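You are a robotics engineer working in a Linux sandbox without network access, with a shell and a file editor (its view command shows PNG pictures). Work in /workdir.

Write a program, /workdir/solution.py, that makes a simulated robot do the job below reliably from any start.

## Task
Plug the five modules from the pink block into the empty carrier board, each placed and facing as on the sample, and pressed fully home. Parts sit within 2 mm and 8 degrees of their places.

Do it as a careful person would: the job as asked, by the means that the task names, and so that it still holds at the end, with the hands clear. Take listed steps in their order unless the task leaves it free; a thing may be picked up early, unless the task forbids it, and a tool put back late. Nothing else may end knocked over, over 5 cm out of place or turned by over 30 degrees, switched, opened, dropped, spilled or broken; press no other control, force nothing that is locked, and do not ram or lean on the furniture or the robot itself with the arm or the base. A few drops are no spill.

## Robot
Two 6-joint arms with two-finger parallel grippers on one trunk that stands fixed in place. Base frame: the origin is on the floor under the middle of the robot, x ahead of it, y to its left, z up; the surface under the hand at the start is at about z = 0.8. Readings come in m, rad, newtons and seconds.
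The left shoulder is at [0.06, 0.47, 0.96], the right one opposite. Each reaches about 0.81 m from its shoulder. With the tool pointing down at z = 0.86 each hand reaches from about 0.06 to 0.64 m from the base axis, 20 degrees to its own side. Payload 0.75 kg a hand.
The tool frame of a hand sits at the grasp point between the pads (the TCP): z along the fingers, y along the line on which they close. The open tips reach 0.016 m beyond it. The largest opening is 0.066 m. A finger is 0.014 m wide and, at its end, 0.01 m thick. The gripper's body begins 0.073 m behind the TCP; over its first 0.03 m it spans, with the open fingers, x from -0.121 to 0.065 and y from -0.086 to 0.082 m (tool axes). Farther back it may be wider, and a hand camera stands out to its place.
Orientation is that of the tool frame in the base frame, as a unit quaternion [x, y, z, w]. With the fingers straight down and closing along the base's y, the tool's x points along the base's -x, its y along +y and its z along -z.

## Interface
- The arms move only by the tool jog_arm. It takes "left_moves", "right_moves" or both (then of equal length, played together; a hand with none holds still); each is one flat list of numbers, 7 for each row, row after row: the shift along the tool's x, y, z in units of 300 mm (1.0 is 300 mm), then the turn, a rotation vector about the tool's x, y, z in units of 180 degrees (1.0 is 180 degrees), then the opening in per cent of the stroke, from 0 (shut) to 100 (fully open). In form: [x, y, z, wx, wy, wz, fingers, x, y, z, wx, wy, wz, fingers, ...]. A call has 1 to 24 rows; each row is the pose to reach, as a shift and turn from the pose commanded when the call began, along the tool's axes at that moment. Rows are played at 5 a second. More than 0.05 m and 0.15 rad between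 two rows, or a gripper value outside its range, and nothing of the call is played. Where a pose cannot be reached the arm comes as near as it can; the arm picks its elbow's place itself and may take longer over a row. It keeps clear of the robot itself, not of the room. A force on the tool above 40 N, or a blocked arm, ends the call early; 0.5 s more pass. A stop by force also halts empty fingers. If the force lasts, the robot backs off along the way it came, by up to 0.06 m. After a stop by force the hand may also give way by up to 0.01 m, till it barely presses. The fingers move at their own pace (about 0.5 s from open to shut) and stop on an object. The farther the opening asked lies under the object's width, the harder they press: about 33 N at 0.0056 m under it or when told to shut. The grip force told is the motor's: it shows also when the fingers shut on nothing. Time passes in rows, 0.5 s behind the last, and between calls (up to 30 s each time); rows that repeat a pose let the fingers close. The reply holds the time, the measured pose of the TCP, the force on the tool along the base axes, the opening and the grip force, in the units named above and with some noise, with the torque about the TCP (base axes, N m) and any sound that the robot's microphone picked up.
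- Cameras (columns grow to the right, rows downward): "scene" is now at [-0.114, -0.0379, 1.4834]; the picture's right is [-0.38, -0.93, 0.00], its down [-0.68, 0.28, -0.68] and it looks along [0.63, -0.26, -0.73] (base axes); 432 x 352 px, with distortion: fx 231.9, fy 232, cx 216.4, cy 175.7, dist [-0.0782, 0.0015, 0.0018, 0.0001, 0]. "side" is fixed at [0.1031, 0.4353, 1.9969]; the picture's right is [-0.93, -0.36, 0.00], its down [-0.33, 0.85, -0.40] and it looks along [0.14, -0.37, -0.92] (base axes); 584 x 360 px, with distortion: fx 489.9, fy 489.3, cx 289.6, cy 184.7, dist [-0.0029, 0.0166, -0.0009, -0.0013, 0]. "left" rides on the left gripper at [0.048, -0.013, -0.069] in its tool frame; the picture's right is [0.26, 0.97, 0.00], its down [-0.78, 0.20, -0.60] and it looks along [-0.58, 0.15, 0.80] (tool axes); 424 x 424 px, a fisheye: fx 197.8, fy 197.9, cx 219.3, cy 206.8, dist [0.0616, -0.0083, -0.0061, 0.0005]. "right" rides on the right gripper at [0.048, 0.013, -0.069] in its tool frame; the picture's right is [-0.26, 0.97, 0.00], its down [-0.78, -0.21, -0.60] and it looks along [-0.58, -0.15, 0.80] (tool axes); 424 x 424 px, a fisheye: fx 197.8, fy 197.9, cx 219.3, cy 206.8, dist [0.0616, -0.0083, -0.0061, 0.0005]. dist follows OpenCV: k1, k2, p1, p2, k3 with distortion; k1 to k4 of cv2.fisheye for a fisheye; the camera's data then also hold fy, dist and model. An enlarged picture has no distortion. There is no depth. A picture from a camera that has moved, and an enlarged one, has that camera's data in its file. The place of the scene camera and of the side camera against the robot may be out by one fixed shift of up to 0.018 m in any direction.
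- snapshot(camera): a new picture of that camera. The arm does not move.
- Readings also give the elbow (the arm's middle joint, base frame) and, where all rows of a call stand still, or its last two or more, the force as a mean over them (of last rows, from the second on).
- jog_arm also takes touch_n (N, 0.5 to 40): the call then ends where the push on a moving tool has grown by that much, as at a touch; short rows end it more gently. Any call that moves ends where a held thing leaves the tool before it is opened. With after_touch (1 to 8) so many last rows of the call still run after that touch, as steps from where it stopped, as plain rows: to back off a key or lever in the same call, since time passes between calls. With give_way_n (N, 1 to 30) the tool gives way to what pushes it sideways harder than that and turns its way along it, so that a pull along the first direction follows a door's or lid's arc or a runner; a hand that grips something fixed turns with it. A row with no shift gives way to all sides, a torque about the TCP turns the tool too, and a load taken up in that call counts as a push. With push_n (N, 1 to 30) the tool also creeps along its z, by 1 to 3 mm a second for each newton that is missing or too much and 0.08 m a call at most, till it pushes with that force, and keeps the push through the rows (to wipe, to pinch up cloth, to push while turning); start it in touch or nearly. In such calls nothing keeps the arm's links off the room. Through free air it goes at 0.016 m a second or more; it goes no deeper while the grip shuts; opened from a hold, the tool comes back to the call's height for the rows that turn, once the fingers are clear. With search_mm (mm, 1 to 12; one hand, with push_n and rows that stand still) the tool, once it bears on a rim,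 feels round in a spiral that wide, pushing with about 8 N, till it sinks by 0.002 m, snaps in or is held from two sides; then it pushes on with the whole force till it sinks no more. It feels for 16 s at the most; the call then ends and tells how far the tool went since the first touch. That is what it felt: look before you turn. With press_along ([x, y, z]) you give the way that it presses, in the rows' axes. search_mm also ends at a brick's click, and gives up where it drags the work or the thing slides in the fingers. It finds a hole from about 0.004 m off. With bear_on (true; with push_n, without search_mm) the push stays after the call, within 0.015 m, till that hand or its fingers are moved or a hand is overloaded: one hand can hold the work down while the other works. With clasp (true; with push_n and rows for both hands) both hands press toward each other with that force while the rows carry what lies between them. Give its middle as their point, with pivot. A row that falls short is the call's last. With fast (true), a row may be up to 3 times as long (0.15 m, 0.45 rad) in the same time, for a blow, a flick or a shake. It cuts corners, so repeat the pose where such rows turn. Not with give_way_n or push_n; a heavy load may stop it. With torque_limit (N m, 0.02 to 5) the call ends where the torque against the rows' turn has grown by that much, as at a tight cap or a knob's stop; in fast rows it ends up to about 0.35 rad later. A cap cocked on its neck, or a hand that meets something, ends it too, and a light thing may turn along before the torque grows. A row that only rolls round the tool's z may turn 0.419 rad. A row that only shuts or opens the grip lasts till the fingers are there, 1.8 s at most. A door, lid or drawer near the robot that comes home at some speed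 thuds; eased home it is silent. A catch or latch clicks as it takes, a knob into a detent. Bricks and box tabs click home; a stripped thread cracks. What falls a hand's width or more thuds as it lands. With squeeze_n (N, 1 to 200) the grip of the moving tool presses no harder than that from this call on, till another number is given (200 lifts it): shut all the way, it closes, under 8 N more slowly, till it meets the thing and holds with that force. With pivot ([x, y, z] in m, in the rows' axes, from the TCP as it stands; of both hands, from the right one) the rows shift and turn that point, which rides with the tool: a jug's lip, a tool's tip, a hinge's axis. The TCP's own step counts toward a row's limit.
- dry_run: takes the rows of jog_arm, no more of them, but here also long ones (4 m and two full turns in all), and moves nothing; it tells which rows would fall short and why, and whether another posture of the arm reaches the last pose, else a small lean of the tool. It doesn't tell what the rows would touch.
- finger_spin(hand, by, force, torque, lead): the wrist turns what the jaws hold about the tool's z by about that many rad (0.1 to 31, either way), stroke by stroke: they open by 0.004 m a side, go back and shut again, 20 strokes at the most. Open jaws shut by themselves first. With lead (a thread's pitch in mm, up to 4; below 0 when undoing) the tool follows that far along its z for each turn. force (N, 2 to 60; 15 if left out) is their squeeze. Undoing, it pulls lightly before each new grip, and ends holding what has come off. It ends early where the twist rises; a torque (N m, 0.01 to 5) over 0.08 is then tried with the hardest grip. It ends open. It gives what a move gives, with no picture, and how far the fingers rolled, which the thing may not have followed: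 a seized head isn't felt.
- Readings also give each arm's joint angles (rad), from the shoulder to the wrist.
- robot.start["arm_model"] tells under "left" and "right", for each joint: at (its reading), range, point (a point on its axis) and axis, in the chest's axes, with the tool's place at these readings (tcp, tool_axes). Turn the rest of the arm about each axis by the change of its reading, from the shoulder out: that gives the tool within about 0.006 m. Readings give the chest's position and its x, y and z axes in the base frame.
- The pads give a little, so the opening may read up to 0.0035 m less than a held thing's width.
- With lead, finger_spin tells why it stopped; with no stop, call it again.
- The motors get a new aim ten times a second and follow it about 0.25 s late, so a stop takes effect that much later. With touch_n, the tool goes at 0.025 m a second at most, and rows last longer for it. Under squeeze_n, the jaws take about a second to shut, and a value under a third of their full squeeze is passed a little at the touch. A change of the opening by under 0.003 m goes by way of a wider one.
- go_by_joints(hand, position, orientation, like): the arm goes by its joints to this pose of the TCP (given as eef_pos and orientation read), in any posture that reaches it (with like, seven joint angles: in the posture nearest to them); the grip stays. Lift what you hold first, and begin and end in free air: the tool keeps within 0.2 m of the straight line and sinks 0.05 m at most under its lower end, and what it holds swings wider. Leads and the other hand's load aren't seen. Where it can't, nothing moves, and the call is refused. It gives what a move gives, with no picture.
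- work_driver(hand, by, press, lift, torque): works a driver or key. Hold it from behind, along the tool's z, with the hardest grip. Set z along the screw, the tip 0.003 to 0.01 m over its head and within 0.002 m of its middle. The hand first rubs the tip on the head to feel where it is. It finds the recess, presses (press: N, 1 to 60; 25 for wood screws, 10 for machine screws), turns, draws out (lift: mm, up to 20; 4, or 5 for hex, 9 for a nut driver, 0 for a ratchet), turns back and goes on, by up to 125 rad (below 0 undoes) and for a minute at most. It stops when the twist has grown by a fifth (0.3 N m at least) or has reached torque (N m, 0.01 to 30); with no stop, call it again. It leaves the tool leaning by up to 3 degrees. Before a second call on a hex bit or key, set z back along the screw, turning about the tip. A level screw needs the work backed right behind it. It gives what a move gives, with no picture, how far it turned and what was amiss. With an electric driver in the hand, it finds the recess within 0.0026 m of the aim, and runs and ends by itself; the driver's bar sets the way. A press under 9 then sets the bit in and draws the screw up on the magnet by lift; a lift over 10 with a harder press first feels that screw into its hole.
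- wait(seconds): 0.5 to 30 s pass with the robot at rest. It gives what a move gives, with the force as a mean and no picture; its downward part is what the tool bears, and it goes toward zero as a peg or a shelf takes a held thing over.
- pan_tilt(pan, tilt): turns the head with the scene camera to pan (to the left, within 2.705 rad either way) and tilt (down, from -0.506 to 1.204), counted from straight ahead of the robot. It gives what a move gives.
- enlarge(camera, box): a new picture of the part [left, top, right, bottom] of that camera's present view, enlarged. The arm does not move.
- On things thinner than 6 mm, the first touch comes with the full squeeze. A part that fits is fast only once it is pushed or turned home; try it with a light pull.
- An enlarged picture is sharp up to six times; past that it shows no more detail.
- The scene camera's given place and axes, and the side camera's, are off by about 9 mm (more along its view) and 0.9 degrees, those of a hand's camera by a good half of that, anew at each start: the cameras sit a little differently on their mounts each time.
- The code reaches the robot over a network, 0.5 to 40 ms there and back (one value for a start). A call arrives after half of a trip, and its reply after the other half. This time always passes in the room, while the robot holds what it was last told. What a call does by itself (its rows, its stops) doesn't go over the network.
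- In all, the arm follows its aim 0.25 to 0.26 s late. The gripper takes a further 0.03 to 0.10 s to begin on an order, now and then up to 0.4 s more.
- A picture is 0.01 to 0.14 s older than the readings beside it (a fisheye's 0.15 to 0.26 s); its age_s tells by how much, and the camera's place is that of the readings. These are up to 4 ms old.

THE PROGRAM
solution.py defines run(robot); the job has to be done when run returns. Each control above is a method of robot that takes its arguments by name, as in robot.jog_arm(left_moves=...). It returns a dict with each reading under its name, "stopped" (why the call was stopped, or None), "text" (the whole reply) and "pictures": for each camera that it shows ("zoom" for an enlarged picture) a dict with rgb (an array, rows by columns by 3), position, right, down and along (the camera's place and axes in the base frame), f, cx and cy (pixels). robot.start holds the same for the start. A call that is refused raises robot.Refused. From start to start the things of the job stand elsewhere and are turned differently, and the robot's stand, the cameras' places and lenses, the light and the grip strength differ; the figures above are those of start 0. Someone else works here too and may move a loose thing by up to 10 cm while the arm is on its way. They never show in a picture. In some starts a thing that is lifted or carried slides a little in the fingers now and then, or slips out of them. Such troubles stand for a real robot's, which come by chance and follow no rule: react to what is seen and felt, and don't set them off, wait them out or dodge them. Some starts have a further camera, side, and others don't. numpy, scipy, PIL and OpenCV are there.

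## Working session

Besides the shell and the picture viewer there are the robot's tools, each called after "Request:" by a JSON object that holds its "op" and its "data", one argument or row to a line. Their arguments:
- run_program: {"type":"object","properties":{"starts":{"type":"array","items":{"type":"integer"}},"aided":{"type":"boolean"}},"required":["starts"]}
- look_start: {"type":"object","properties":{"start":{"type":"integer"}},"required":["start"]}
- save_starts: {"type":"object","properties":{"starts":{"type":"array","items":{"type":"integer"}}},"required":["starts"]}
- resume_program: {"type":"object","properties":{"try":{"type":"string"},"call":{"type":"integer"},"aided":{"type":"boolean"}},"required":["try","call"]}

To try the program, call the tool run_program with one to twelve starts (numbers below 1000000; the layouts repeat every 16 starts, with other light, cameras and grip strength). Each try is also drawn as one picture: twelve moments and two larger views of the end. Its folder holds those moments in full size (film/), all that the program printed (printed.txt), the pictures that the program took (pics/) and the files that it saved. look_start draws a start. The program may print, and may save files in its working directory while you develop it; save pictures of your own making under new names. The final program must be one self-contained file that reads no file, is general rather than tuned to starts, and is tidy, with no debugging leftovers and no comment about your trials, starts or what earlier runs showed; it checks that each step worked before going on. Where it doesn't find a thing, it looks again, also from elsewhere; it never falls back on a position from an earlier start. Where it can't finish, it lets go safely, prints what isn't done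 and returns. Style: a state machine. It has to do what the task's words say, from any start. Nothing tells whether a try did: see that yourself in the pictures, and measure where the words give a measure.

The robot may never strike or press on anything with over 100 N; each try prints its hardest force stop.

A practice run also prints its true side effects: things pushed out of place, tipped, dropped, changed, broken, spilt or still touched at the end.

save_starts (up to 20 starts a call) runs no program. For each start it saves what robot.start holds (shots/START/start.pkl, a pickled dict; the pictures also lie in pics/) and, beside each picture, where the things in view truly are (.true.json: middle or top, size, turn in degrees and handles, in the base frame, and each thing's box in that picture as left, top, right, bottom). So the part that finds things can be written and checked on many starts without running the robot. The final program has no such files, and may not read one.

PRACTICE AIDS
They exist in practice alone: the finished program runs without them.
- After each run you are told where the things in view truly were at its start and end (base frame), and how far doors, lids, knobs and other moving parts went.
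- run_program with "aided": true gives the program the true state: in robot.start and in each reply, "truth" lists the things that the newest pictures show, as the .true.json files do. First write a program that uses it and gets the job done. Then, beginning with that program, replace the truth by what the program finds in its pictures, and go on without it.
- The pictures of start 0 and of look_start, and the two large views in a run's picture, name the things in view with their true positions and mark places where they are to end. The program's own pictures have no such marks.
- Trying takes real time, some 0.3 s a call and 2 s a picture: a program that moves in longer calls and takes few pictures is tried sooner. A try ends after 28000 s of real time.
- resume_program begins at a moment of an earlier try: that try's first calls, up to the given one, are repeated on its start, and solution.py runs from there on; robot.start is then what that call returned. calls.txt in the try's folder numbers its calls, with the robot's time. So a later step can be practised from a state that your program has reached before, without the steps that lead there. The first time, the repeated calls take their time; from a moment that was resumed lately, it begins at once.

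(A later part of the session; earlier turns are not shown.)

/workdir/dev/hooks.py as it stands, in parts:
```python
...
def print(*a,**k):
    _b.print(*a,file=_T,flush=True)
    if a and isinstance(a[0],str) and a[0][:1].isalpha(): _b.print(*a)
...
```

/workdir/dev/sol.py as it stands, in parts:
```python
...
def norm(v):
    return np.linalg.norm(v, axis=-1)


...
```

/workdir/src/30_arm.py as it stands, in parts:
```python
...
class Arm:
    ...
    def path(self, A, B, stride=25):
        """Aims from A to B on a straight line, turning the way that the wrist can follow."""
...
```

Request:
{"op": "run_program", "data": {
  "starts": [408008,409009,410010,411011,412012,413013,414014,415015]
}}

```text
start 408008: the program ran to its end; ended at 470 s after 355 calls; force stops 0; side effects: none; picture: runs/037_start408008/film.png
truly, at the start (base frame, m): purple controller module middle [0.536, -0.104, 0.808], turned 56.0 degrees; green radio module middle [0.346, -0.217, 0.808], turned 174.0 degrees; red thumbstick module middle [0.325, -0.12, 0.819], turned 48.0 degrees; blue screen module middle [0.334, 0.022, 0.807], turned 166.0 degrees; yellow keypad module middle [0.526, 0.052, 0.81], turned 138.0 degrees; pink antistatic block middle [0.428, -0.066, 0.804], turned -90.0 degrees; flux brush middle [0.6, 0.0, 0.808], turned -90.0 degrees; white trackball middle [0.487, -0.215, 0.818], turned -101.0 degrees; black parts tray middle [0.487, -0.215, 0.808], turned -101.0 degrees; sponge middle [0.7, 0.02, 0.816]; bench cloth middle [0.673, 0.238, 0.801]
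truly, at the end (base frame, m): purple controller module middle [0.453, 0.112, 0.82], turned -90.0 degrees; green radio module middle [0.453, 0.05, 0.82], turned -89.0 degrees; red thumbstick module middle [0.405, 0.135, 0.832], turned -91.0 degrees; blue screen module middle [0.405, 0.09, 0.82], turned -89.0 degrees; yellow keypad module middle [0.405, 0.045, 0.823], turned -90.0 degrees; white trackball middle [0.487, -0.215, 0.818], turned -101.0 degrees; black parts tray middle [0.487, -0.215, 0.808], turned -101.0 degrees; direction pad middle [0.636, -0.537, 0.827], turned to 0.0 degrees (shut 0.0, open 5.0); gamepad front shell middle [0.636, -0.556, 0.814], turned -90.0 degrees
truly, parts that move: direction pad turns from 0 (shut) to 5 (open) degrees: 0 at the start, 0 to 0 on the way, 0 at the end
approach (keypad): the module is not where it was
All five modules are plugged in as on the sample.

start 409009: the program ran to its end; ended at 322 s after 254 calls; force stops 0; side effects: none; picture: runs/037_start409009/film.png
truly, at the start (base frame, m): purple controller module middle [0.457, 0.095, 0.808], turned -111.0 degrees; green radio module middle [0.233, -0.005, 0.808], turned -76.0 degrees; red thumbstick module middle [0.243, -0.087, 0.819], turned 114.0 degrees; blue screen module middle [0.243, 0.091, 0.807], turned -107.0 degrees; yellow keypad module middle [0.355, 0.107, 0.809], turned 131.0 degrees; white trackball middle [0.35, -0.136, 0.818], turned -68.0 degrees; pink antistatic block middle [0.328, 0.034, 0.804], turned -90.0 degrees; black parts tray middle [0.35, -0.136, 0.808], turned -68.0 degrees; flux brush middle [0.5, 0.1, 0.808], turned -90.0 degrees; small green lead board middle [0.58, -0.05, 0.804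], turned -90.0 degrees; sponge middle [0.6, 0.12, 0.816]; solder reel middle [0.647, -0.18, 0.813], turned -90.0 degrees; soldering iron middle [0.73, -0.05, 0.828], turned -90.0 degrees; bench cloth middle [0.573, 0.338, 0.801]; iron rest middle [0.73, -0.068, 0.82], turned -90.0 degrees
truly, at the end (base frame, m): purple controller module middle [0.353, 0.212, 0.82], turned -90.0 degrees; green radio module middle [0.353, 0.15, 0.82], turned -89.0 degrees; red thumbstick module middle [0.305, 0.235, 0.832], turned -91.0 degrees; blue screen module middle [0.305, 0.19, 0.82], turned -90.0 degrees; yellow keypad module middle [0.305, 0.145, 0.823], turned -90.0 degrees; direction pad middle [0.536, -0.437, 0.827], turned to 0.0 degrees (shut 0.0, open 5.0); gamepad front shell middle [0.536, -0.456, 0.814], turned -90.0 degrees; left rear paddle middle [0.525, -0.573, 0.83], slid to -0.0 (shut 0.0, open 0.001); gamepad back shell middle [0.525, -0.613, 0.821], turned -90.0 degrees; bench cloth middle [0.573, 0.338, 0.801]; right rear paddle middle [0.525, -0.654, 0.83], slid to -0.0 (shut 0.0, open 0.001); white trackball middle [0.35, -0.136, 0.818], turned -68.0 degrees; thumbstick cap middle [0.614, -0.42, 0.811], turned -90.0 degrees; black parts tray middle [0.35, -0.136, 0.808], turned -68.0 degrees; clear sensor lens middle [0.622, -0.444, 0.806], turned -90.0 degrees; green circuit board middle [0.622, -0.51, 0.803], turned -90.0 degrees
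truly, parts that move: direction pad turns from 0 (shut) to 5 (open) degrees: 0 at the start, 0 to 0 on the way, 0 at the end; right rear paddle slides from 0 (shut) to 1 (open) mm: -0 at the start, -0 to -0 on the way, -0 at the end; left rear paddle slides from 0 (shut) to 1 (open) mm: -0 at the start, -0 to -0 on the way, -0 at the end
approach (screen): the module is not where it was
All five modules are plugged in as on the sample.

start 410010: the program ran to its end; ended at 422 s after 316 calls; force stops 0; side effects: none; picture: runs/037_start410010/film.png
truly, at the start (base frame, m): purple controller module middle [0.489, 0.127, 0.808], turned 164.0 degrees; green radio module middle [0.315, 0.054, 0.808], turned 5.0 degrees; red thumbstick module middle [0.498, -0.069, 0.819], turned -90.0 degrees; blue screen module middle [0.493, 0.069, 0.807], turned 99.0 degrees; yellow keypad module middle [0.347, -0.128, 0.81], turned 39.0 degrees; pink antistatic block middle [0.378, -0.016, 0.804], turned -90.0 degrees; flux brush middle [0.55, 0.05, 0.808], turned -90.0 degrees; white trackball middle [0.482, -0.133, 0.818], turned -109.0 degrees; black parts tray middle [0.482, -0.133, 0.808], turned -109.0 degrees; sponge middle [0.65, 0.07, 0.816]; bench cloth middle [0.623, 0.288, 0.801]
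truly, at the end (base frame, m): purple controller module middle [0.403, 0.162, 0.82], turned -90.0 degrees; green radio module middle [0.403, 0.1, 0.82], turned -90.0 degrees; red thumbstick module middle [0.355, 0.185, 0.832], turned -90.0 degrees; blue screen module middle [0.355, 0.14, 0.82], turned -90.0 degrees; yellow keypad module middle [0.355, 0.095, 0.823], turned -90.0 degrees; direction pad middle [0.586, -0.487, 0.827], turned to 0.0 degrees (shut 0.0, open 5.0); gamepad front shell middle [0.586, -0.506, 0.814], turned -90.0 degrees; gamepad back shell middle [0.575, -0.663, 0.821], turned -90.0 degrees; thumbstick cap middle [0.664, -0.47, 0.811], turned -90.0 degrees; bench cloth middle [0.623, 0.288, 0.801]; white trackball middle [0.482, -0.133, 0.818], turned -109.0 degrees; black parts tray middle [0.482, -0.133, 0.808], turned -109.0 degrees; green circuit board middle [0.672, -0.56, 0.803], turned -90.0 degrees; grid mat middle [0.677, -0.55, 0.801], turned -90.0 degrees
truly, parts that move: direction pad turns from 0 (shut) to 5 (open) degrees: 0 at the start, 0 to 0 on the way, 0 at the end; right rear paddle slides from 0 (shut) to 1 (open) mm: -0 at the start, -0 to -0 on the way, -0 at the end
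approach (screen): the module is not where it was
All five modules are plugged in as on the sample.

start 411011: the program ran to its end; ended at 417 s after 315 calls; force stops 0; side effects: none; picture: runs/037_start411011/film.png
truly, at the start (base frame, m): purple controller module middle [0.495, -0.103, 0.808], turned 170.0 degrees; green radio module middle [0.501, -0.178, 0.808], turned -15.0 degrees; red thumbstick module middle [0.321, -0.274, 0.819], turned -164.0 degrees; blue screen module middle [0.45, -0.046, 0.807], turned -92.0 degrees; yellow keypad module middle [0.377, -0.342, 0.81], turned -99.0 degrees; white trackball middle [0.452, -0.319, 0.818], turned -56.0 degrees; black parts tray middle [0.452, -0.319, 0.808], turned -56.0 degrees; pink antistatic block middle [0.378, -0.166, 0.804], turned -90.0 degrees
truly, at the end (base frame, m): purple controller module middle [0.403, 0.012, 0.82], turned -90.0 degrees; green radio module middle [0.403, -0.049, 0.82], turned -90.0 degrees; red thumbstick module middle [0.355, 0.036, 0.832], turned -90.0 degrees; blue screen module middle [0.355, -0.01, 0.82], turned -90.0 degrees; yellow keypad module middle [0.355, -0.055, 0.823], turned -90.0 degrees; white trackball middle [0.452, -0.319, 0.818], turned -56.0 degrees; black parts tray middle [0.452, -0.319, 0.808], turned -56.0 degrees; pink antistatic block middle [0.38, -0.162, 0.804], turned -91.0 degrees; direction pad middle [0.587, -0.637, 0.827], turned to 0.0 degrees (shut 0.0, open 5.0); gamepad front shell middle [0.586, -0.656, 0.814], turned -90.0 degrees; small green lead board middle [0.63, -0.25, 0.804], turned -90.0 degrees; solder reel middle [0.697, -0.38, 0.813], turned -90.0 degrees
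truly, parts that move: direction pad turns from 0 (shut) to 5 (open) degrees: 0 at the start, 0 to 0 on the way, 0 at the end
approach (screen): the module is not where it was
All five modules are plugged in as on the sample.

start 412012: the program ran to its end; ended at 281 s after 231 calls; force stops 0; side effects: none; picture: runs/037_start412012/film.png
truly, at the start (base frame, m): purple controller module middle [0.332, -0.084, 0.808], turned 174.0 degrees; green radio module middle [0.249, 0.125, 0.808], turned 68.0 degrees; red thumbstick module middle [0.353, 0.094, 0.819], turned -159.0 degrees; blue screen module middle [0.238, 0.032, 0.807], turned 1.0 degrees; yellow keypad module middle [0.439, 0.156, 0.81], turned 34.0 degrees; pink antistatic block middle [0.328, 0.034, 0.804], turned -90.0 degrees; flux brush middle [0.5, 0.1, 0.808], turned -90.0 degrees; white trackball middle [0.449, -0.109, 0.818], turned -88.0 degrees; black parts tray middle [0.449, -0.109, 0.808], turned -88.0 degrees; bench cloth middle [0.573, 0.338, 0.801]; sponge middle [0.6, 0.12, 0.816]; small green lead board middle [0.58, -0.05, 0.804], turned -90.0 degrees
truly, at the end (base frame, m): purple controller module middle [0.353, 0.212, 0.82], turned -90.0 degrees; green radio module middle [0.353, 0.15, 0.82], turned -90.0 degrees; red thumbstick module middle [0.305, 0.235, 0.832], turned -90.0 degrees; blue screen module middle [0.305, 0.19, 0.82], turned -90.0 degrees; yellow keypad module middle [0.305, 0.145, 0.823], turned -90.0 degrees; direction pad middle [0.537, -0.437, 0.827], turned to 0.0 degrees (shut 0.0, open 5.0); gamepad front shell middle [0.536, -0.456, 0.814], turned -90.0 degrees; left rear paddle middle [0.525, -0.573, 0.83],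 slid to -0.0 (shut 0.0, open 0.001); gamepad back shell middle [0.525, -0.613, 0.821], turned -90.0 degrees; right rear paddle middle [0.525, -0.653, 0.83], slid to -0.0 (shut 0.0, open 0.001); thumbstick cap middle [0.614, -0.42, 0.811], turned -90.0 degrees; bench cloth middle [0.573, 0.338, 0.801]; green circuit board middle [0.623, -0.51, 0.803], turned -90.0 degrees; grid mat middle [0.627, -0.5, 0.801], turned -90.0 degrees; right shoulder bumper middle [0.603, -0.587, 0.809], turned -90.0 degrees; menu key strip middle [0.596, -0.605, 0.806], turned -90.0 degrees
truly, parts that move: direction pad turns from 0 (shut) to 5 (open) degrees: 0 at the start, 0 to 0 on the way, 0 at the end; right rear paddle slides from 0 (shut) to 1 (open) mm: -0 at the start, -0 to -0 on the way, -0 at the end; left rear paddle slides from 0 (shut) to 1 (open) mm: -0 at the start, -0 to -0 on the way, -0 at the end
All five modules are plugged in as on the sample.

start 413013: the program ran to its end; ended at 330 s after 248 calls; force stops 0; side effects: none; picture: runs/037_start413013/film.png
truly, at the start (base frame, m): purple controller module middle [0.295, -0.185, 0.808], turned -22.0 degrees; green radio module middle [0.442, -0.027, 0.808], turned 90.0 degrees; red thumbstick module middle [0.22, -0.046, 0.819], turned 0.0 degrees; blue screen module middle [0.442, 0.078, 0.807], turned 36.0 degrees; yellow keypad module middle [0.243, 0.041, 0.81], turned -170.0 degrees; pink antistatic block middle [0.328, -0.066, 0.804], turned -90.0 degrees; flux brush middle [0.5, 0.0, 0.808], turned -90.0 degrees; white trackball middle [0.387, -0.208, 0.818], turned -88.0 degrees; black parts tray middle [0.387, -0.208, 0.808], turned -88.0 degrees; bench cloth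 middle [0.573, 0.238, 0.801]; sponge middle [0.6, 0.02, 0.816]; small green lead board middle [0.58, -0.15, 0.804], turned -90.0 degrees
truly, at the end (base frame, m): purple controller module middle [0.353, 0.112, 0.82], turned -90.0 degrees; green radio module middle [0.353, 0.05, 0.82], turned -90.0 degrees; red thumbstick module middle [0.305, 0.135, 0.832], turned -90.0 degrees; blue screen module middle [0.305, 0.09, 0.82], turned -90.0 degrees; yellow keypad module middle [0.305, 0.045, 0.823], turned -90.0 degrees; direction pad middle [0.536, -0.537, 0.827], turned to 0.0 degrees (shut 0.0, open 5.0); white trackball middle [0.387, -0.208, 0.818], turned -88.0 degrees; gamepad front shell middle [0.536, -0.556, 0.814], turned -90.0 degrees; black parts tray middle [0.387, -0.208, 0.808], turned -88.0 degrees; thumbstick cap middle [0.614, -0.52, 0.811], turned -90.0 degrees; clear sensor lens middle [0.622, -0.544, 0.806], turned -90.0 degrees; gamepad back shell middle [0.525, -0.713, 0.821], turned -90.0 degrees; bench cloth middle [0.573, 0.238, 0.801]; green circuit board middle [0.622, -0.61, 0.803], turned -90.0 degrees; grid mat middle [0.627, -0.6, 0.801], turned -90.0 degrees; white ball holder middle [0.667, -0.547, 0.819], turned -90.0 degrees
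truly, parts that move: direction pad turns from 0 (shut) to 5 (open) degrees: 0 at the start, 0 to 0 on the way, 0 at the end
approach (screen): the module is not where it was
All five modules are plugged in as on the sample.

start 414014: the program ran to its end; ended at 369 s after 312 calls; force stops 0; side effects: none; picture: runs/037_start414014/film.png
truly, at the start (base frame, m): purple controller module middle [0.424, -0.168, 0.808], turned -153.0 degrees; green radio module middle [0.336, 0.022, 0.808], turned -68.0 degrees; red thumbstick module middle [0.435, -0.007, 0.819], turned -167.0 degrees; blue screen module middle [0.547, -0.045, 0.807], turned 4.0 degrees; yellow keypad module middle [0.55, 0.059, 0.81], turned -81.0 degrees; pink antistatic block middle [0.428, -0.066, 0.804], turned -90.0 degrees; white trackball middle [0.544, -0.171, 0.818], turned -93.0 degrees; black parts tray middle [0.544, -0.171, 0.808], turned -93.0 degrees; flux brush middle [0.6, 0.0, 0.808], turned -90.0 degrees; small green lead board middle [0.68, -0.15, 0.804], turned -90.0 degrees; bench cloth middle [0.673, 0.238, 0.801]; sponge middle [0.7, 0.02, 0.816]
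truly, at the end (base frame, m): purple controller module middle [0.453, 0.112, 0.82], turned -90.0 degrees; green radio module middle [0.453, 0.05, 0.82], turned -90.0 degrees; red thumbstick module middle [0.405, 0.135, 0.832], turned -90.0 degrees; blue screen module middle [0.405, 0.09, 0.82], turned -90.0 degrees; yellow keypad module middle [0.405, 0.045, 0.823], turned -90.0 degrees; direction pad middle [0.637, -0.537, 0.827], turned to 0.0 degrees (shut 0.0, open 5.0); gamepad front shell middle [0.636, -0.556, 0.814], turned -90.0 degrees; white trackball middle [0.544, -0.171, 0.818], turned -93.0 degrees; black parts tray middle [0.544, -0.171, 0.808], turned -93.0 degrees
truly, parts that move: direction pad turns from 0 (shut) to 5 (open) degrees: 0 at the start, 0 to 0 on the way, 0 at the end
All five modules are plugged in as on the sample.

start 415015: the program ran to its end; ended at 395 s after 307 calls; force stops 0; side effects: none; picture: runs/037_start415015/film.png
truly, at the start (base frame, m): purple controller module middle [0.271, -0.07, 0.808], turned 94.0 degrees; green radio module middle [0.472, -0.003, 0.808], turned 117.0 degrees; red thumbstick module middle [0.498, -0.08, 0.819], turned -135.0 degrees; blue screen module middle [0.392, -0.216, 0.807], turned -160.0 degrees; yellow keypad module middle [0.32, -0.243, 0.81], turned -172.0 degrees; pink antistatic block middle [0.378, -0.116, 0.804], turned -90.0 degrees; flux brush middle [0.55, -0.05, 0.808], turned -90.0 degrees; white trackball middle [0.471, -0.223, 0.818], turned -89.0 degrees; black parts tray middle [0.471, -0.223, 0.808], turned -89.0 degrees; sponge middle [0.65, -0.03, 0.816]; bench cloth middle [0.623, 0.188, 0.801]; small green lead board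 middle [0.63, -0.2, 0.804], turned -90.0 degrees
truly, at the end (base frame, m): purple controller module middle [0.403, 0.062, 0.82], turned -90.0 degrees; green radio module middle [0.403, 0.0, 0.82], turned -91.0 degrees; red thumbstick module middle [0.355, 0.086, 0.832], turned -90.0 degrees; blue screen module middle [0.355, 0.04, 0.82], turned -91.0 degrees; yellow keypad module middle [0.355, -0.005, 0.823], turned -90.0 degrees; direction pad middle [0.586, -0.587, 0.827], turned to 0.0 degrees (shut 0.0, open 5.0); white trackball middle [0.471, -0.223, 0.818], turned -89.0 degrees; black parts tray middle [0.471, -0.223, 0.808], turned -89.0 degrees; gamepad front shell middle [0.586, -0.606, 0.814], turned -90.0 degrees; thumbstick cap middle [0.664, -0.57, 0.811], turned -90.0 degrees; pink antistatic block middle [0.378, -0.118, 0.804], turned -90.0 degrees; gamepad back shell middle [0.575, -0.763, 0.821], turned -90.0 degrees; bench cloth middle [0.623, 0.188, 0.801]
truly, parts that move: direction pad turns from 0 (shut) to 5 (open) degrees: 0 at the start, 0 to 0 on the way, 0 at the end
All five modules are plugged in as on the sample.
```

Request:
{"op": "run_program", "data": {
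  "starts": [500000,501001,502002,503003,504004,505005,506006,507007]
}}

```text
start 500000: the program ran to its end; ended at 433 s after 306 calls; force stops 0; side effects: none; picture: runs/038_start500000/film.png
truly, at the start (base frame, m): purple controller module middle [0.34, -0.213, 0.808], turned -92.0 degrees; green radio module middle [0.286, -0.076, 0.808], turned 161.0 degrees; red thumbstick module middle [0.41, -0.169, 0.819], turned 124.0 degrees; blue screen module middle [0.292, -0.011, 0.807], turned -132.0 degrees; yellow keypad module middle [0.487, -0.026, 0.81], turned -149.0 degrees; pink antistatic block middle [0.378, -0.066, 0.804], turned -90.0 degrees; flux brush middle [0.55, 0.0, 0.808], turned -90.0 degrees; white trackball middle [0.413, -0.242, 0.818], turned -110.0 degrees; black parts tray middle [0.413, -0.242, 0.808], turned -110.0 degrees; bench cloth middle [0.623, 0.238, 0.801]; sponge middle [0.65, 0.02, 0.816]; small green lead board middle [0.63, -0.15, 0.804], turned -90.0 degrees
truly, at the end (base frame, m): purple controller module middle [0.403, 0.112, 0.82], turned -90.0 degrees; green radio module middle [0.403, 0.05, 0.82], turned -90.0 degrees; red thumbstick module middle [0.355, 0.135, 0.832], turned -90.0 degrees; blue screen module middle [0.355, 0.09, 0.82], turned -90.0 degrees; yellow keypad module middle [0.355, 0.045, 0.823], turned -90.0 degrees; white trackball middle [0.413, -0.242, 0.818], turned -110.0 degrees; black parts tray middle [0.413, -0.242, 0.808], turned -110.0 degrees; direction pad middle [0.586, -0.537, 0.827], turned to 0.0 degrees (shut 0.0, open 5.0); gamepad front shell middle [0.586, -0.556, 0.814], turned -90.0 degrees; thumbstick cap middle [0.664, -0.52, 0.811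], turned -90.0 degrees; bench cloth middle [0.623, 0.238, 0.801]; gamepad back shell middle [0.575, -0.713, 0.821], turned -90.0 degrees
truly, parts that move: direction pad turns from 0 (shut) to 5 (open) degrees: 0 at the start, 0 to 0 on the way, 0 at the end
All five modules are plugged in as on the sample.

start 501001: the program ran to its end; ended at 611 s after 408 calls; force stops 0; side effects: none; picture: runs/038_start501001/film.png
truly, at the start (base frame, m): purple controller module middle [0.542, -0.017, 0.808], turned -6.0 degrees; green radio module middle [0.521, -0.139, 0.808], turned 162.0 degrees; red thumbstick module middle [0.317, 0.018, 0.812], turned 19.0 degrees; blue screen module middle [0.336, -0.075, 0.807], turned 110.0 degrees; yellow keypad module middle [0.554, 0.071, 0.81], turned 61.0 degrees; pink antistatic block middle [0.428, -0.066, 0.804], turned -90.0 degrees; white trackball middle [0.525, -0.214, 0.818], turned -62.0 degrees; black parts tray middle [0.525, -0.214, 0.808], turned -62.0 degrees; flux brush middle [0.6, 0.0, 0.808], turned -90.0 degrees; bench cloth middle [0.673, 0.238, 0.801]; sponge middle [0.7, 0.02, 0.816]; small green lead board middle [0.68, -0.15, 0.804], turned -90.0 degrees
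truly, at the end (base frame, m): purple controller module middle [0.453, 0.112, 0.82], turned -90.0 degrees; green radio module middle [0.453, 0.05, 0.82], turned -90.0 degrees; red thumbstick module middle [0.405, 0.135, 0.832], turned -90.0 degrees; blue screen module middle [0.405, 0.09, 0.82], turned -90.0 degrees; yellow keypad module middle [0.405, 0.045, 0.823], turned -90.0 degrees; direction pad middle [0.637, -0.537, 0.827], turned to 0.0 degrees (shut 0.0, open 5.0); white trackball middle [0.525, -0.214, 0.818], turned -62.0 degrees; black parts tray middle [0.525, -0.214, 0.808], turned -62.0 degrees; gamepad front shell middle [0.636, -0.556, 0.814], turned -90.0 degrees
truly, parts that move: direction pad turns from 0 (shut) to 5 (open) degrees: 0 at the start, 0 to 0 on the way, 0 at the end
approach (radio): the module is not where it was
All five modules are plugged in as on the sample.

start 502002: the program ran to its end; ended at 387 s after 294 calls; force stops 0; side effects: none; picture: runs/038_start502002/film.png
truly, at the start (base frame, m): purple controller module middle [0.502, -0.06, 0.808], turned 23.0 degrees; green radio module middle [0.284, 0.072, 0.808], turned -50.0 degrees; red thumbstick module middle [0.37, -0.151, 0.819], turned -140.0 degrees; blue screen module middle [0.431, 0.093, 0.811], turned -154.0 degrees; yellow keypad module middle [0.307, -0.144, 0.81], turned -42.0 degrees; pink antistatic block middle [0.378, -0.016, 0.804], turned -90.0 degrees; white trackball middle [0.505, -0.125, 0.818], turned -89.0 degrees; black parts tray middle [0.505, -0.125, 0.808], turned -89.0 degrees; flux brush middle [0.55, 0.05, 0.808], turned -90.0 degrees; small green lead board middle [0.63, -0.1, 0.804],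 turned -90.0 degrees
truly, at the end (base frame, m): purple controller module middle [0.403, 0.162, 0.82], turned -90.0 degrees; green radio module middle [0.403, 0.1, 0.82], turned -89.0 degrees; red thumbstick module middle [0.355, 0.185, 0.832], turned -90.0 degrees; blue screen module middle [0.355, 0.14, 0.82], turned -90.0 degrees; yellow keypad module middle [0.355, 0.095, 0.823], turned -90.0 degrees; direction pad middle [0.586, -0.487, 0.827], turned to 0.0 degrees (shut 0.0, open 5.0); gamepad front shell middle [0.586, -0.506, 0.814], turned -90.0 degrees; gamepad back shell middle [0.575, -0.663, 0.821], turned -90.0 degrees; thumbstick cap middle [0.664, -0.47, 0.811], turned -90.0 degrees; bench cloth middle [0.623, 0.288, 0.801]; green circuit board middle [0.672, -0.56, 0.803], turned -90.0 degrees; white trackball middle [0.505, -0.125, 0.818], turned -89.0 degrees; grid mat middle [0.677, -0.55, 0.801], turned -90.0 degrees
truly, parts that move: direction pad turns from 0 (shut) to 5 (open) degrees: 0 at the start, 0 to 0 on the way, 0 at the end; right rear paddle slides from 0 (shut) to 1 (open) mm: -0 at the start, -0 to -0 on the way, -0 at the end
All five modules are plugged in as on the sample.

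start 503003: the program ran to its end; ended at 313 s after 265 calls; force stops 0; side effects: none; picture: runs/038_start503003/film.png
truly, at the start (base frame, m): purple controller module middle [0.444, -0.04, 0.808], turned 104.0 degrees; green radio module middle [0.384, 0.139, 0.808], turned 88.0 degrees; red thumbstick module middle [0.592, 0.031, 0.819], turned -163.0 degrees; blue screen module middle [0.372, -0.015, 0.807], turned 10.0 degrees; yellow keypad module middle [0.402, -0.108, 0.81], turned -46.0 degrees; pink antistatic block middle [0.478, 0.034, 0.804], turned -90.0 degrees; white trackball middle [0.603, -0.102, 0.818], turned -72.0 degrees; black parts tray middle [0.603, -0.102, 0.808], turned -72.0 degrees; flux brush middle [0.65, 0.1, 0.808], turned -90.0 degrees; small green lead board middle [0.73, -0.05, 0.804], turned -90.0 degrees
truly, at the end (base frame, m): purple controller module middle [0.503, 0.212, 0.82], turned -90.0 degrees; green radio module middle [0.503, 0.15, 0.82], turned -90.0 degrees; red thumbstick module middle [0.455, 0.235, 0.832], turned -88.0 degrees; blue screen module middle [0.455, 0.19, 0.82], turned -90.0 degrees; yellow keypad module middle [0.455, 0.145, 0.823], turned -90.0 degrees; direction pad middle [0.687, -0.437, 0.827], turned to 0.0 degrees (shut 0.0, open 5.0); gamepad front shell middle [0.686, -0.456, 0.814], turned -90.0 degrees; gamepad back shell middle [0.675, -0.613, 0.821], turned -90.0 degrees; right rear paddle middle [0.675, -0.653, 0.83], slid to -0.0 (shut 0.0, open 0.001)
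truly, parts that move: direction pad turns from 0 (shut) to 5 (open) degrees: 0 at the start, 0 to 0 on the way, 0 at the end; right rear paddle slides from 0 (shut) to 1 (open) mm: -0 at the start, -0 to -0 on the way, -0 at the end
All five modules are plugged in as on the sample.

start 504004: the program ran to its end; ended at 522 s after 392 calls; force stops 0; side effects: none; picture: runs/038_start504004/film.png
truly, at the start (base frame, m): purple controller module middle [0.408, -0.205, 0.808], turned -64.0 degrees; green radio module middle [0.555, -0.16, 0.808], turned -1.0 degrees; red thumbstick module middle [0.589, 0.053, 0.819], turned -80.0 degrees; blue screen module middle [0.378, -0.027, 0.807], turned -146.0 degrees; yellow keypad module middle [0.597, -0.043, 0.81], turned 32.0 degrees; white trackball middle [0.492, -0.22, 0.818], turned -108.0 degrees; black parts tray middle [0.492, -0.22, 0.808], turned -108.0 degrees; pink antistatic block middle [0.478, -0.066, 0.804], turned -90.0 degrees; flux brush middle [0.65, 0.0, 0.808], turned -90.0 degrees; small green lead board middle [0.73, -0.15, 0.804], turned -90.0 degrees
truly, at the end (base frame, m): purple controller module middle [0.503, 0.112, 0.82], turned -90.0 degrees; green radio module middle [0.503, 0.049, 0.82], turned -90.0 degrees; red thumbstick module middle [0.455, 0.135, 0.832], turned -90.0 degrees; blue screen module middle [0.455, 0.09, 0.82], turned -90.0 degrees; yellow keypad module middle [0.455, 0.045, 0.823], turned -90.0 degrees; white trackball middle [0.492, -0.22, 0.818], turned -108.0 degrees; black parts tray middle [0.492, -0.22, 0.808], turned -108.0 degrees; direction pad middle [0.686, -0.537, 0.827], turned to 0.0 degrees (shut 0.0, open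 5.0); gamepad front shell middle [0.686, -0.556, 0.814], turned -90.0 degrees
truly, parts that move: direction pad turns from 0 (shut) to 5 (open) degrees: 0 at the start, 0 to 0 on the way, 0 at the end
All five modules are plugged in as on the sample.

start 505005: the program ran to its end; ended at 417 s after 308 calls; force stops 0; side effects: none; picture: runs/038_start505005/film.png
truly, at the start (base frame, m): purple controller module middle [0.543, 0.229, 0.808], turned 68.0 degrees; green radio module middle [0.327, 0.03, 0.808], turned 109.0 degrees; red thumbstick module middle [0.559, -0.019, 0.819], turned -178.0 degrees; blue screen module middle [0.446, 0.048, 0.807], turned -159.0 degrees; yellow keypad module middle [0.481, -0.118, 0.81], turned -163.0 degrees; pink antistatic block middle [0.444, -0.016, 0.804], turned -91.0 degrees; white trackball middle [0.554, -0.123, 0.818], turned -105.0 degrees; black parts tray middle [0.554, -0.123, 0.808], turned -105.0 degrees; flux brush middle [0.6, 0.05, 0.808], turned -90.0 degrees; small green lead board middle [0.68, -0.1, 0.804], turned -90.0 degrees; sponge middle [0.7, 0.07, 0.816]
truly, at the end (base frame, m): purple controller module middle [0.453, 0.162, 0.82], turned -90.0 degrees; green radio module middle [0.453, 0.1, 0.82], turned -90.0 degrees; red thumbstick module middle [0.405, 0.185, 0.832], turned -90.0 degrees; blue screen module middle [0.405, 0.14, 0.82], turned -91.0 degrees; yellow keypad module middle [0.405, 0.096, 0.823], turned -90.0 degrees; direction pad middle [0.637, -0.487, 0.827], turned to 0.0 degrees (shut 0.0, open 5.0); gamepad front shell middle [0.636, -0.506, 0.814], turned -90.0 degrees; gamepad back shell middle [0.625, -0.663, 0.821], turned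 -90.0 degrees; thumbstick cap middle [0.714, -0.47, 0.811], turned -90.0 degrees; white trackball middle [0.554, -0.123, 0.818], turned -105.0 degrees; black parts tray middle [0.554, -0.123, 0.808], turned -105.0 degrees; bench cloth middle [0.673, 0.288, 0.801]
truly, parts that move: direction pad turns from 0 (shut) to 5 (open) degrees: 0 at the start, 0 to 0 on the way, 0 at the end; right rear paddle slides from 0 (shut) to 1 (open) mm: -0 at the start, -0 to -0 on the way, -0 at the end
grasp (keypad): the fingers were held up 3.3 mm above the grasp
All five modules are plugged in as on the sample.

start 506006: the program ran to its end; ended at 558 s after 403 calls; force stops 1, the hardest at 40 N; side effects: none; picture: runs/038_start506006/film.png
truly, at the start (base frame, m): purple controller module middle [0.448, -0.308, 0.808], turned 129.0 degrees; green radio module middle [0.422, -0.228, 0.808], turned -34.0 degrees; red thumbstick module middle [0.545, -0.13, 0.819], turned 31.0 degrees; blue screen module middle [0.321, -0.154, 0.807], turned 96.0 degrees; yellow keypad module middle [0.509, 0.07, 0.81], turned 155.0 degrees; pink antistatic block middle [0.428, -0.166, 0.804], turned -90.0 degrees; white trackball middle [0.531, -0.289, 0.818], turned -77.0 degrees; black parts tray middle [0.531, -0.289, 0.808], turned -77.0 degrees; flux brush middle [0.6, -0.1, 0.808], turned -90.0 degrees
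truly, at the end (base frame, m): purple controller module middle [0.453, 0.012, 0.82], turned -90.0 degrees; green radio module middle [0.453, -0.05, 0.82], turned -90.0 degrees; red thumbstick module middle [0.405, 0.035, 0.832], turned -90.0 degrees; blue screen module middle [0.405, -0.01, 0.82], turned -90.0 degrees; yellow keypad module middle [0.405, -0.055, 0.823], turned -90.0 degrees; white trackball middle [0.531, -0.289, 0.818], turned -77.0 degrees; black parts tray middle [0.531, -0.289, 0.808], turned -77.0 degrees; pink antistatic block middle [0.426, -0.165, 0.804], turned -90.0 degrees; direction pad middle [0.637, -0.637, 0.827], turned to 0.0 degrees (shut 0.0, open 5.0); gamepad front shell middle [0.636, -0.656, 0.814], turned -90.0 degrees
truly, parts that move: direction pad turns from 0 (shut) to 5 (open) degrees: 0 at the start, 0 to 0 on the way, 0 at the end
grasp (radio): the fingers were held up 1.8 mm above the grasp
plug_in (thumbstick): the right arm stopped: stopped in row 1 (right hand): the force on the tool passed its limit at 40 N (the readings are from after the stop); the commanded pose is now the measured one
All five modules are plugged in as on the sample.

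start 507007: the program ran to its end; ended at 393 s after 310 calls; force stops 0; side effects: none; picture: runs/038_start507007/film.png
truly, at the start (base frame, m): purple controller module middle [0.293, -0.149, 0.808], turned 56.0 degrees; green radio module middle [0.302, 0.086, 0.808], turned -94.0 degrees; red thumbstick module middle [0.272, -0.062, 0.819], turned -69.0 degrees; blue screen module middle [0.353, -0.085, 0.807], turned -21.0 degrees; yellow keypad module middle [0.378, 0.054, 0.809], turned 169.0 degrees; white trackball middle [0.402, -0.153, 0.818], turned -103.0 degrees; black parts tray middle [0.402, -0.153, 0.808], turned -103.0 degrees; pink antistatic block middle [0.381, -0.011, 0.804], turned -88.0 degrees; flux brush middle [0.55, 0.05, 0.808], turned -90.0 degrees; bench cloth middle [0.623, 0.288, 0.801]; sponge middle [0.65, 0.07, 0.816]; small green lead board middle [0.63, -0.1, 0.804], turned -90.0 degrees; solder reel middle [0.697, -0.23, 0.813], turned -90.0 degrees
truly, at the end (base frame, m): purple controller module middle [0.403, 0.162, 0.82], turned -90.0 degrees; green radio module middle [0.403, 0.1, 0.82], turned -90.0 degrees; red thumbstick module middle [0.355, 0.185, 0.832], turned -90.0 degrees; blue screen module middle [0.355, 0.14, 0.82], turned -90.0 degrees; yellow keypad module middle [0.355, 0.095, 0.823], turned -90.0 degrees; direction pad middle [0.587, -0.487, 0.827], turned to 0.0 degrees (shut 0.0, open 5.0); gamepad front shell middle [0.586, -0.506, 0.814], turned -90.0 degrees; white trackball middle [0.402, -0.153, 0.818], turned -103.0 degrees; gamepad back shell middle [0.575, -0.663, 0.821], turned -90.0 degrees; black parts tray middle [0.402, -0.153, 0.808], turned -103.0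 degrees; bench cloth middle [0.623, 0.288, 0.801]; thumbstick cap middle [0.664, -0.47, 0.811], turned -90.0 degrees; green circuit board middle [0.673, -0.56, 0.803], turned -90.0 degrees; grid mat middle [0.677, -0.55, 0.801], turned -90.0 degrees
truly, parts that move: direction pad turns from 0 (shut) to 5 (open) degrees: 0 at the start, 0 to 0 on the way, 0 at the end; right rear paddle slides from 0 (shut) to 1 (open) mm: -0 at the start, -0 to -0 on the way, -0 at the end
All five modules are plugged in as on the sample.
```

```bash
cd /workdir && python3 - <<'E'
import cv2,glob,os,numpy as np
ims=[]
for d in sorted(glob.glob('runs/037_*')+glob.glob('runs/038_*')):
    p=sorted(glob.glob(d+'/pics/*_zoom.png'),key=lambda p:int(os.path.basename(p).split('_')[0]))[-1]
    im=cv2.resize(cv2.imread(p),(330,330),interpolation=cv2.INTER_AREA);cv2.putText(im,d.split('start')[1],(3,18),0,0.6,(0,255,255),2);ims.append(im)
cv2.imwrite('v/ends.png',np.vstack([np.hstack(ims[i:i+4]) for i in range(0,16,4)]))
E
grep -n -v -E "^[0-9]+ [0-9.]+ s [a-z_]+$" runs/038_start506006/calls.txt | head; grep -n -E "go_by|wait|enlarge" runs/038_start506006/calls.txt | tail -40 | cut -d: -f2 | tr '\n' ';'; ls runs/038_start506006/pics | grep png | tail -32 | tr '\n' ' '
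```

```text
45 86.6 s enlarge;46 86.7 s enlarge;47 96.9 s enlarge;48 105.6 s enlarge;49 110.1 s enlarge;50 114.5 s enlarge;52 127.2 s enlarge;72 149.4 s enlarge;102 172.2 s enlarge;105 182.7 s enlarge;119 199.7 s enlarge;149 223.4 s enlarge;151 229.7 s enlarge;160 238.7 s wait;164 246.9 s enlarge;165 247.0 s enlarge;167 260.7 s enlarge;180 277.9 s enlarge;190 285.9 s enlarge;193 296.5 s enlarge;206 311.4 s enlarge;232 332.7 s wait;234 335.1 s go_by_joints;238 338.4 s enlarge;260 356.1 s enlarge;262 358.3 s enlarge;264 367.6 s enlarge;277 385.1 s enlarge;289 394.2 s enlarge;292 404.1 s enlarge;304 424.0 s enlarge;330 444.5 s enlarge;335 462.8 s enlarge;337 469.9 s enlarge;347 483.5 s enlarge;359 492.9 s enlarge;364 509.2 s enlarge;377 527.4 s enlarge;399 544.5 s enlarge;402 552.3 s enlarge;063_zoom.png 067_zoom.png 090_zoom.png 122_zoom.png 126_zoom.png 141_zoom.png 173_zoom.png 176_zoom.png 190_zoom.png 191_zoom.png 194_zoom.png 208_zoom.png 218_zoom.png 222_zoom.png 236_zoom.png 269_zoom.png 292_zoom.png 294_zoom.png 297_zoom.png 310_zoom.png 323_zoom.png 326_zoom.png 339_zoom.png 366_zoom.png 372_zoom.png 374_zoom.png 385_zoom.png 397_zoom.png 403_zoom.png 416_zoom.png 439_zoom.png 442_zoom.png 
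```

View /workdir/v/ends.png

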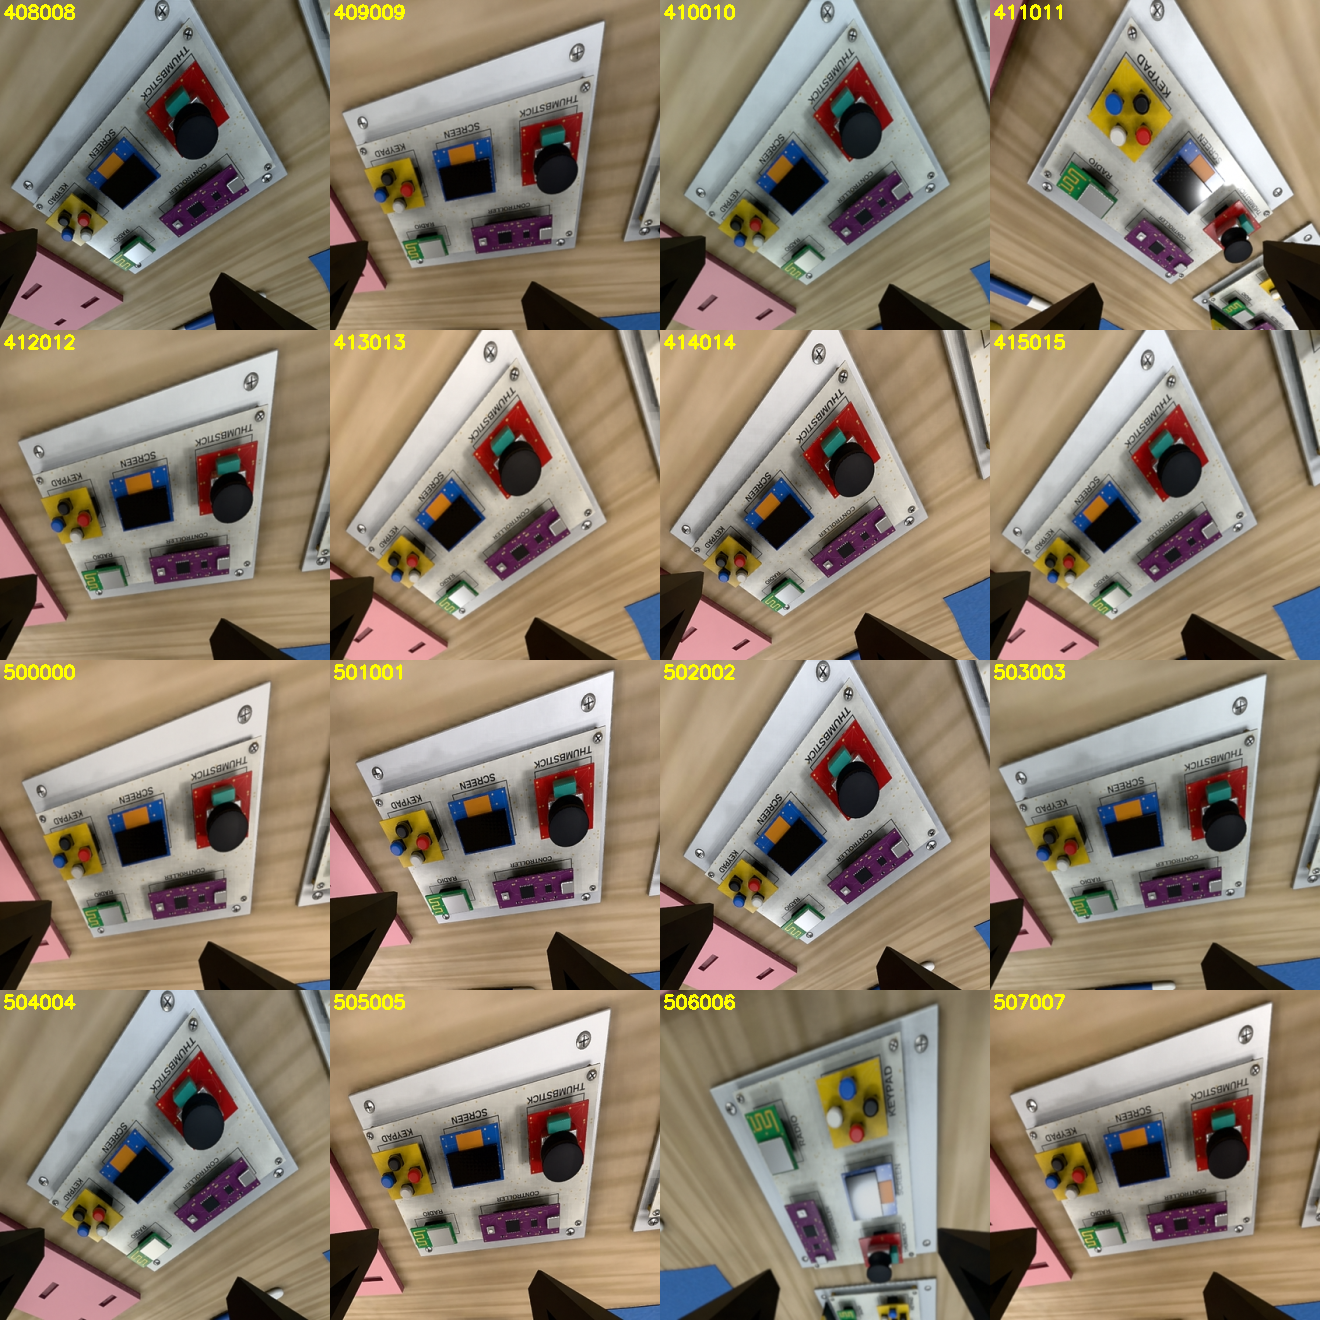

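```bash
cd /workdir && cat > /tmp/h.py <<'E'
import pickle,glob,numpy as np,os
np.set_printoptions(precision=1,suppress=True,linewidth=200)
out=[]
for f in sorted(glob.glob('runs/03[0-6]*/log.pkl')+glob.glob('runs/02[3-9]*/log.pkl')):
    L=[x for x in pickle.load(open(f,'rb')) if x[0]!='note'];cur=[]
    for i,(n,k,r,w) in enumerate(L):
        if n=='jog_arm' and 'steer' in w and 'plug_in' in w and 'lower' not in w and 'centre' not in w:
            h='left' if 'left_moves' in k else 'right'
            cur.append((i,np.array(r[h+'_force']),1000*np.array(r[h+'_eef_pos']),str(r.get('heard') or ''),r['stopped']))
        elif cur: out.append((f.split('/')[1],cur));cur=[]
pickle.dump(out,open('/tmp/plugs.pkl','wb'))
m=np.array([max(np.linalg.norm(c[1]) for c in cur) for _,cur in out]);print(len(m),np.percentile(m,[10,50,90,97,99,100]))
lat=np.array([max(np.linalg.norm(c[1][:2]) for c in cur) for _,cur in out]);print(np.percentile(lat,[10,50,90,97,99,100]))
print(np.percentile([len(c) for _,c in out],[10,50,90,100]))
for j in np.argsort(-m)[:5]:
    print(out[j][0])
    for c in out[j][1]:print('  ',c[0],c[1],c[2]-out[j][1][0][2],c[3][:30],c[4] or '')
E
python3 /tmp/h.py
```

```text
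236 [17.1 21.1 28.1 31.6 35.5 37.2]
[ 6.2 16.4 25.9 28.5 30.4 33.5]
[ 9.  12.  16.5 24. ]
029_start350004
   202 [ 1.8 -0.1  6.4] [0. 0. 0.]  
   203 [-5.3  4.9  6.3] [ 0.  -0.4 -1.4]  
   204 [-11.6   7.4   5.9] [ 0.  -0.5 -1.7]  
   205 [-9.5  7.1  7. ] [ 0.1 -0.4 -2.1]  
   206 [-8.3  5.8  9. ] [ 0.4 -0.4 -3.3]  
   207 [1.7 1.5 9.8] [ 0.4 -1.1 -3.9]  
   208 [-1.2  3.5 11.5] [ 0.4 -1.2 -4.1]  
   209 [-10.4   9.3   8.1] [ 0.2 -0.8 -5.8]  
   210 [-15.3  10.8  12.5] [ 0.3 -0.8 -5.9]  
   211 [ 0.8  2.4 14.9] [ 0.4 -0.8 -5.9]  
   212 [ 2.9  0.  16.5] [ 0.6 -0.8 -6. ]  
   213 [ 1.4  1.6 17.8] [ 0.7 -0.7 -6. ]  
   214 [-3.9  5.9 18. ] [ 0.6 -0.7 -6.1]  
   215 [-2.9  6.  20. ] [ 0.6 -0.8 -6.1]  
   216 [ 0.2  2.7 21.7] [ 0.7 -0.8 -6.1]  
   217 [ 2.8  0.1 22.1] [ 0.7 -0.7 -6.1]  
   218 [-18.   13.3  20.1] [ 0.5 -0.6 -6.2]  
   219 [-20.8  14.7  22. ] [ 0.7 -0.8 -6.2]  
   220 [-9.   8.  25.4] [ 0.8 -1.  -6.3]  
   221 [-8.8  8.9 25.8] [ 0.8 -1.  -6.3]  
   222 [-4.6  5.7 27.5] [ 0.9 -1.  -6.3]  
   223 [-22.6  14.4  25.8] [ 0.8 -1.  -6.3]  
   224 [-18.   11.8  27.1] [ 0.9 -0.9 -6.4]  
   225 [-11.8   9.5  29.2] [ 0.9 -1.  -6.4]  
029_start350004
   169 [-0.2  0.3  3.6] [0. 0. 0.]  
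   170 [ 3.7 -0.9  6. ] [-1.9 -1.9 -1.7]  
   171 [ 6.2 -3.8  5.4] [-1.9 -1.8 -1.9]  
   172 [ 6.2 -3.6  5.8] [-2.  -1.4 -2.2]  
   173 [ 7.  -3.5  8.3] [-2.  -0.7 -3. ]  
   174 [-1.4 -0.7  5.7] [-2.  -0.5 -3.1]  
   175 [ 4.8 -4.5  6.9] [-2.  -0.2 -3.4]  
   176 [ 1.4 -3.2  6.9] [-1.7 -0.1 -3.8]  
   177 [-5.4  3.3  8. ] [-2.   0.3 -4.3]  
   178 [-14.5   8.4   8.3] [-1.7  0.  -5.6]  
   179 [-9.3  5.6  9.9] [-1.7  0.  -7.7]  
   180 [-8.2  5.1 12.9] [-1.7  0.  -7.7]  
   181 [-9.1  7.  13.8] [-1.6  0.  -7.7]  
   182 [-1.9  3.3 15.8] [-1.5 -0.1 -7.8]  
   183 [ 3.2  0.3 19.6] [-1.4  0.  -7.9]  
   184 [-4.2  5.8 18.7] [-1.4  0.  -7.9]  
   185 [ 2.8  2.5 20.3] [-1.4 -0.1 -7.9]  
   186 [ 4.8  0.7 20.7] [-1.5  0.1 -7.9]  
   187 [-0.3  4.2 22.8] [-1.5  0.1 -8. ]  
   188 [-18.6  13.4  20.1] [-1.6  0.1 -7.9]  
   189 [-15.8  12.8  21.6] [-1.5  0.1 -8. ]  
   190 [-22.6  16.2  23.6] [-1.5  0.  -8. ]  
   191 [-21.8  16.8  24.5] [-1.4 -0.1 -8.1]  
   192 [-16.2  14.1  27.4] [-1.4 -0.1 -8.1]  
036_start18
   152 [-11.  -16.5   4.5] [0. 0. 0.]  
   153 [-1.6 -1.1  8.2] [ 0.   0.1 -0.2]  
   154 [ 0.1  1.3 10.2] [ 0.1  0.1 -0.3]  
   155 [-0.6  1.2 10.6] [ 0.1  0.1 -0.4]  
   156 [ 3.8  7.8 15.3] [ 0.3  0.  -0.9]  
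   157 [ 4.3  7.3 14.8] [ 0.3  0.  -1. ]  
   158 [-6.4 -9.7 14. ] [ 0.1 -0.2 -1.2]  
   159 [ -8.3 -12.   14.6] [ 0.1 -0.2 -1.3]  
   160 [-19.2 -27.4  13. ] [ 0.  -0.1 -1.2]  
   161 [-10.9 -13.3  11.3] [ 0.  -0.5 -7. ] snap 
   162 [-3.6 -1.5 12.3] [ 0.  -0.4 -7.1]  
   163 [-4.8 -3.4 15.5] [ 0.  -0.3 -7.2]  
   164 [ 3.5  5.5 17.9] [ 0.1 -0.2 -7.4]  
036_start401001
   266 [-14.  -19.5   1.5] [0. 0. 0.]  
   267 [-1.6 -4.   4.1] [ 0.1  0.3 -0.1]  
   268 [5.6 2.7 5.7] [0.  1.5 0.3]  
   269 [2.1 0.9 5.3] [0.  1.7 0. ]  
   270 [12.  12.7 11. ] [ 0.1  1.7 -1.5]  
   271 [10.  10.2  8.7] [ 0.3  1.1 -3.5]  
   272 [ 9.4  8.  10.4] [ 0.3  1.1 -4. ]  
   273 [ -6.4 -11.3   8.2] [ 0.3  1.  -3.9]  
   274 [-12.2 -17.3   8.2] [ 0.4  1.  -4. ]  
   275 [ -6.7 -12.3   7.8] [ 0.1  1.1 -6. ]  
   276 [-11.8 -16.2   9.5] [ 0.1  0.9 -7.8] snap 
   277 [-10.1 -16.   14.1] [ 0.1  1.  -7.9]  
   278 [-16.7 -25.   13.6] [ 0.2  1.4 -8.2]  
   279 [-16.3 -24.1  15.4] [ 0.4  1.5 -8.1]  
   280 [-16.7 -26.1  15.5] [ 0.4  1.6 -8.2]  
   281 [ -6.3 -13.   17.9] [ 0.4  1.7 -8.2]  
029_start350004
   233 [-2.6  2.   5.4] [0. 0. 0.]  
   234 [-2.5  3.5  5.8] [-0.1 -0.2 -1. ]  
   235 [ 2.3 -0.6  6.2] [ 0.  -0.2 -1.2]  
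   236 [-5.8  4.2  7.5] [ 0.1 -0.2 -1.7]  
   237 [0.  0.  8.8] [ 0.3 -0.2 -2.3]  
   238 [0.1 1.3 9.5] [ 0.3 -0.3 -2.6]  
   239 [-1.1  1.8  9.8] [ 0.3 -0.3 -3.1]  
   240 [-12.3   8.3   9.1] [ 0.2 -0.3 -5.5]  
   241 [-10.8   7.5   9.8] [ 0.3 -0.3 -5.5]  
   242 [-10.8   8.   15.8] [ 0.3 -0.4 -5.6]  
   243 [-6.9  6.4 17.2] [ 0.5 -0.4 -5.6]  
   244 [-4.   7.  18.2] [ 0.5 -0.4 -5.7]  
   245 [-3.4  4.  20.5] [ 0.6 -0.4 -5.7]  
   246 [-5.5  6.2 21.2] [ 0.7 -0.3 -5.7]  
   247 [-1.9  6.5 23.7] [ 0.7 -0.4 -5.8]  
   248 [-16.6  13.1  23.1] [ 0.7 -0.3 -5.9]  
   249 [-15.3  11.8  23.8] [ 0.6 -0.4 -5.9]  
   250 [-14.7  11.9  24.6] [ 0.7 -0.4 -5.9]  
   251 [-2.5  6.3 28.5] [ 0.7 -0.5 -5.9]  
   252 [-15.7  13.3  26.8] [ 0.7 -0.4 -6. ]  
   253 [-16.6  13.   27.4] [ 0.7 -0.4 -5.9]  
   254 [-14.   12.2  28.9] [ 0.7 -0.4 -6. ]  
   255 [-7.2  9.7 31.2] [ 0.9 -0.4 -6. ]  
```

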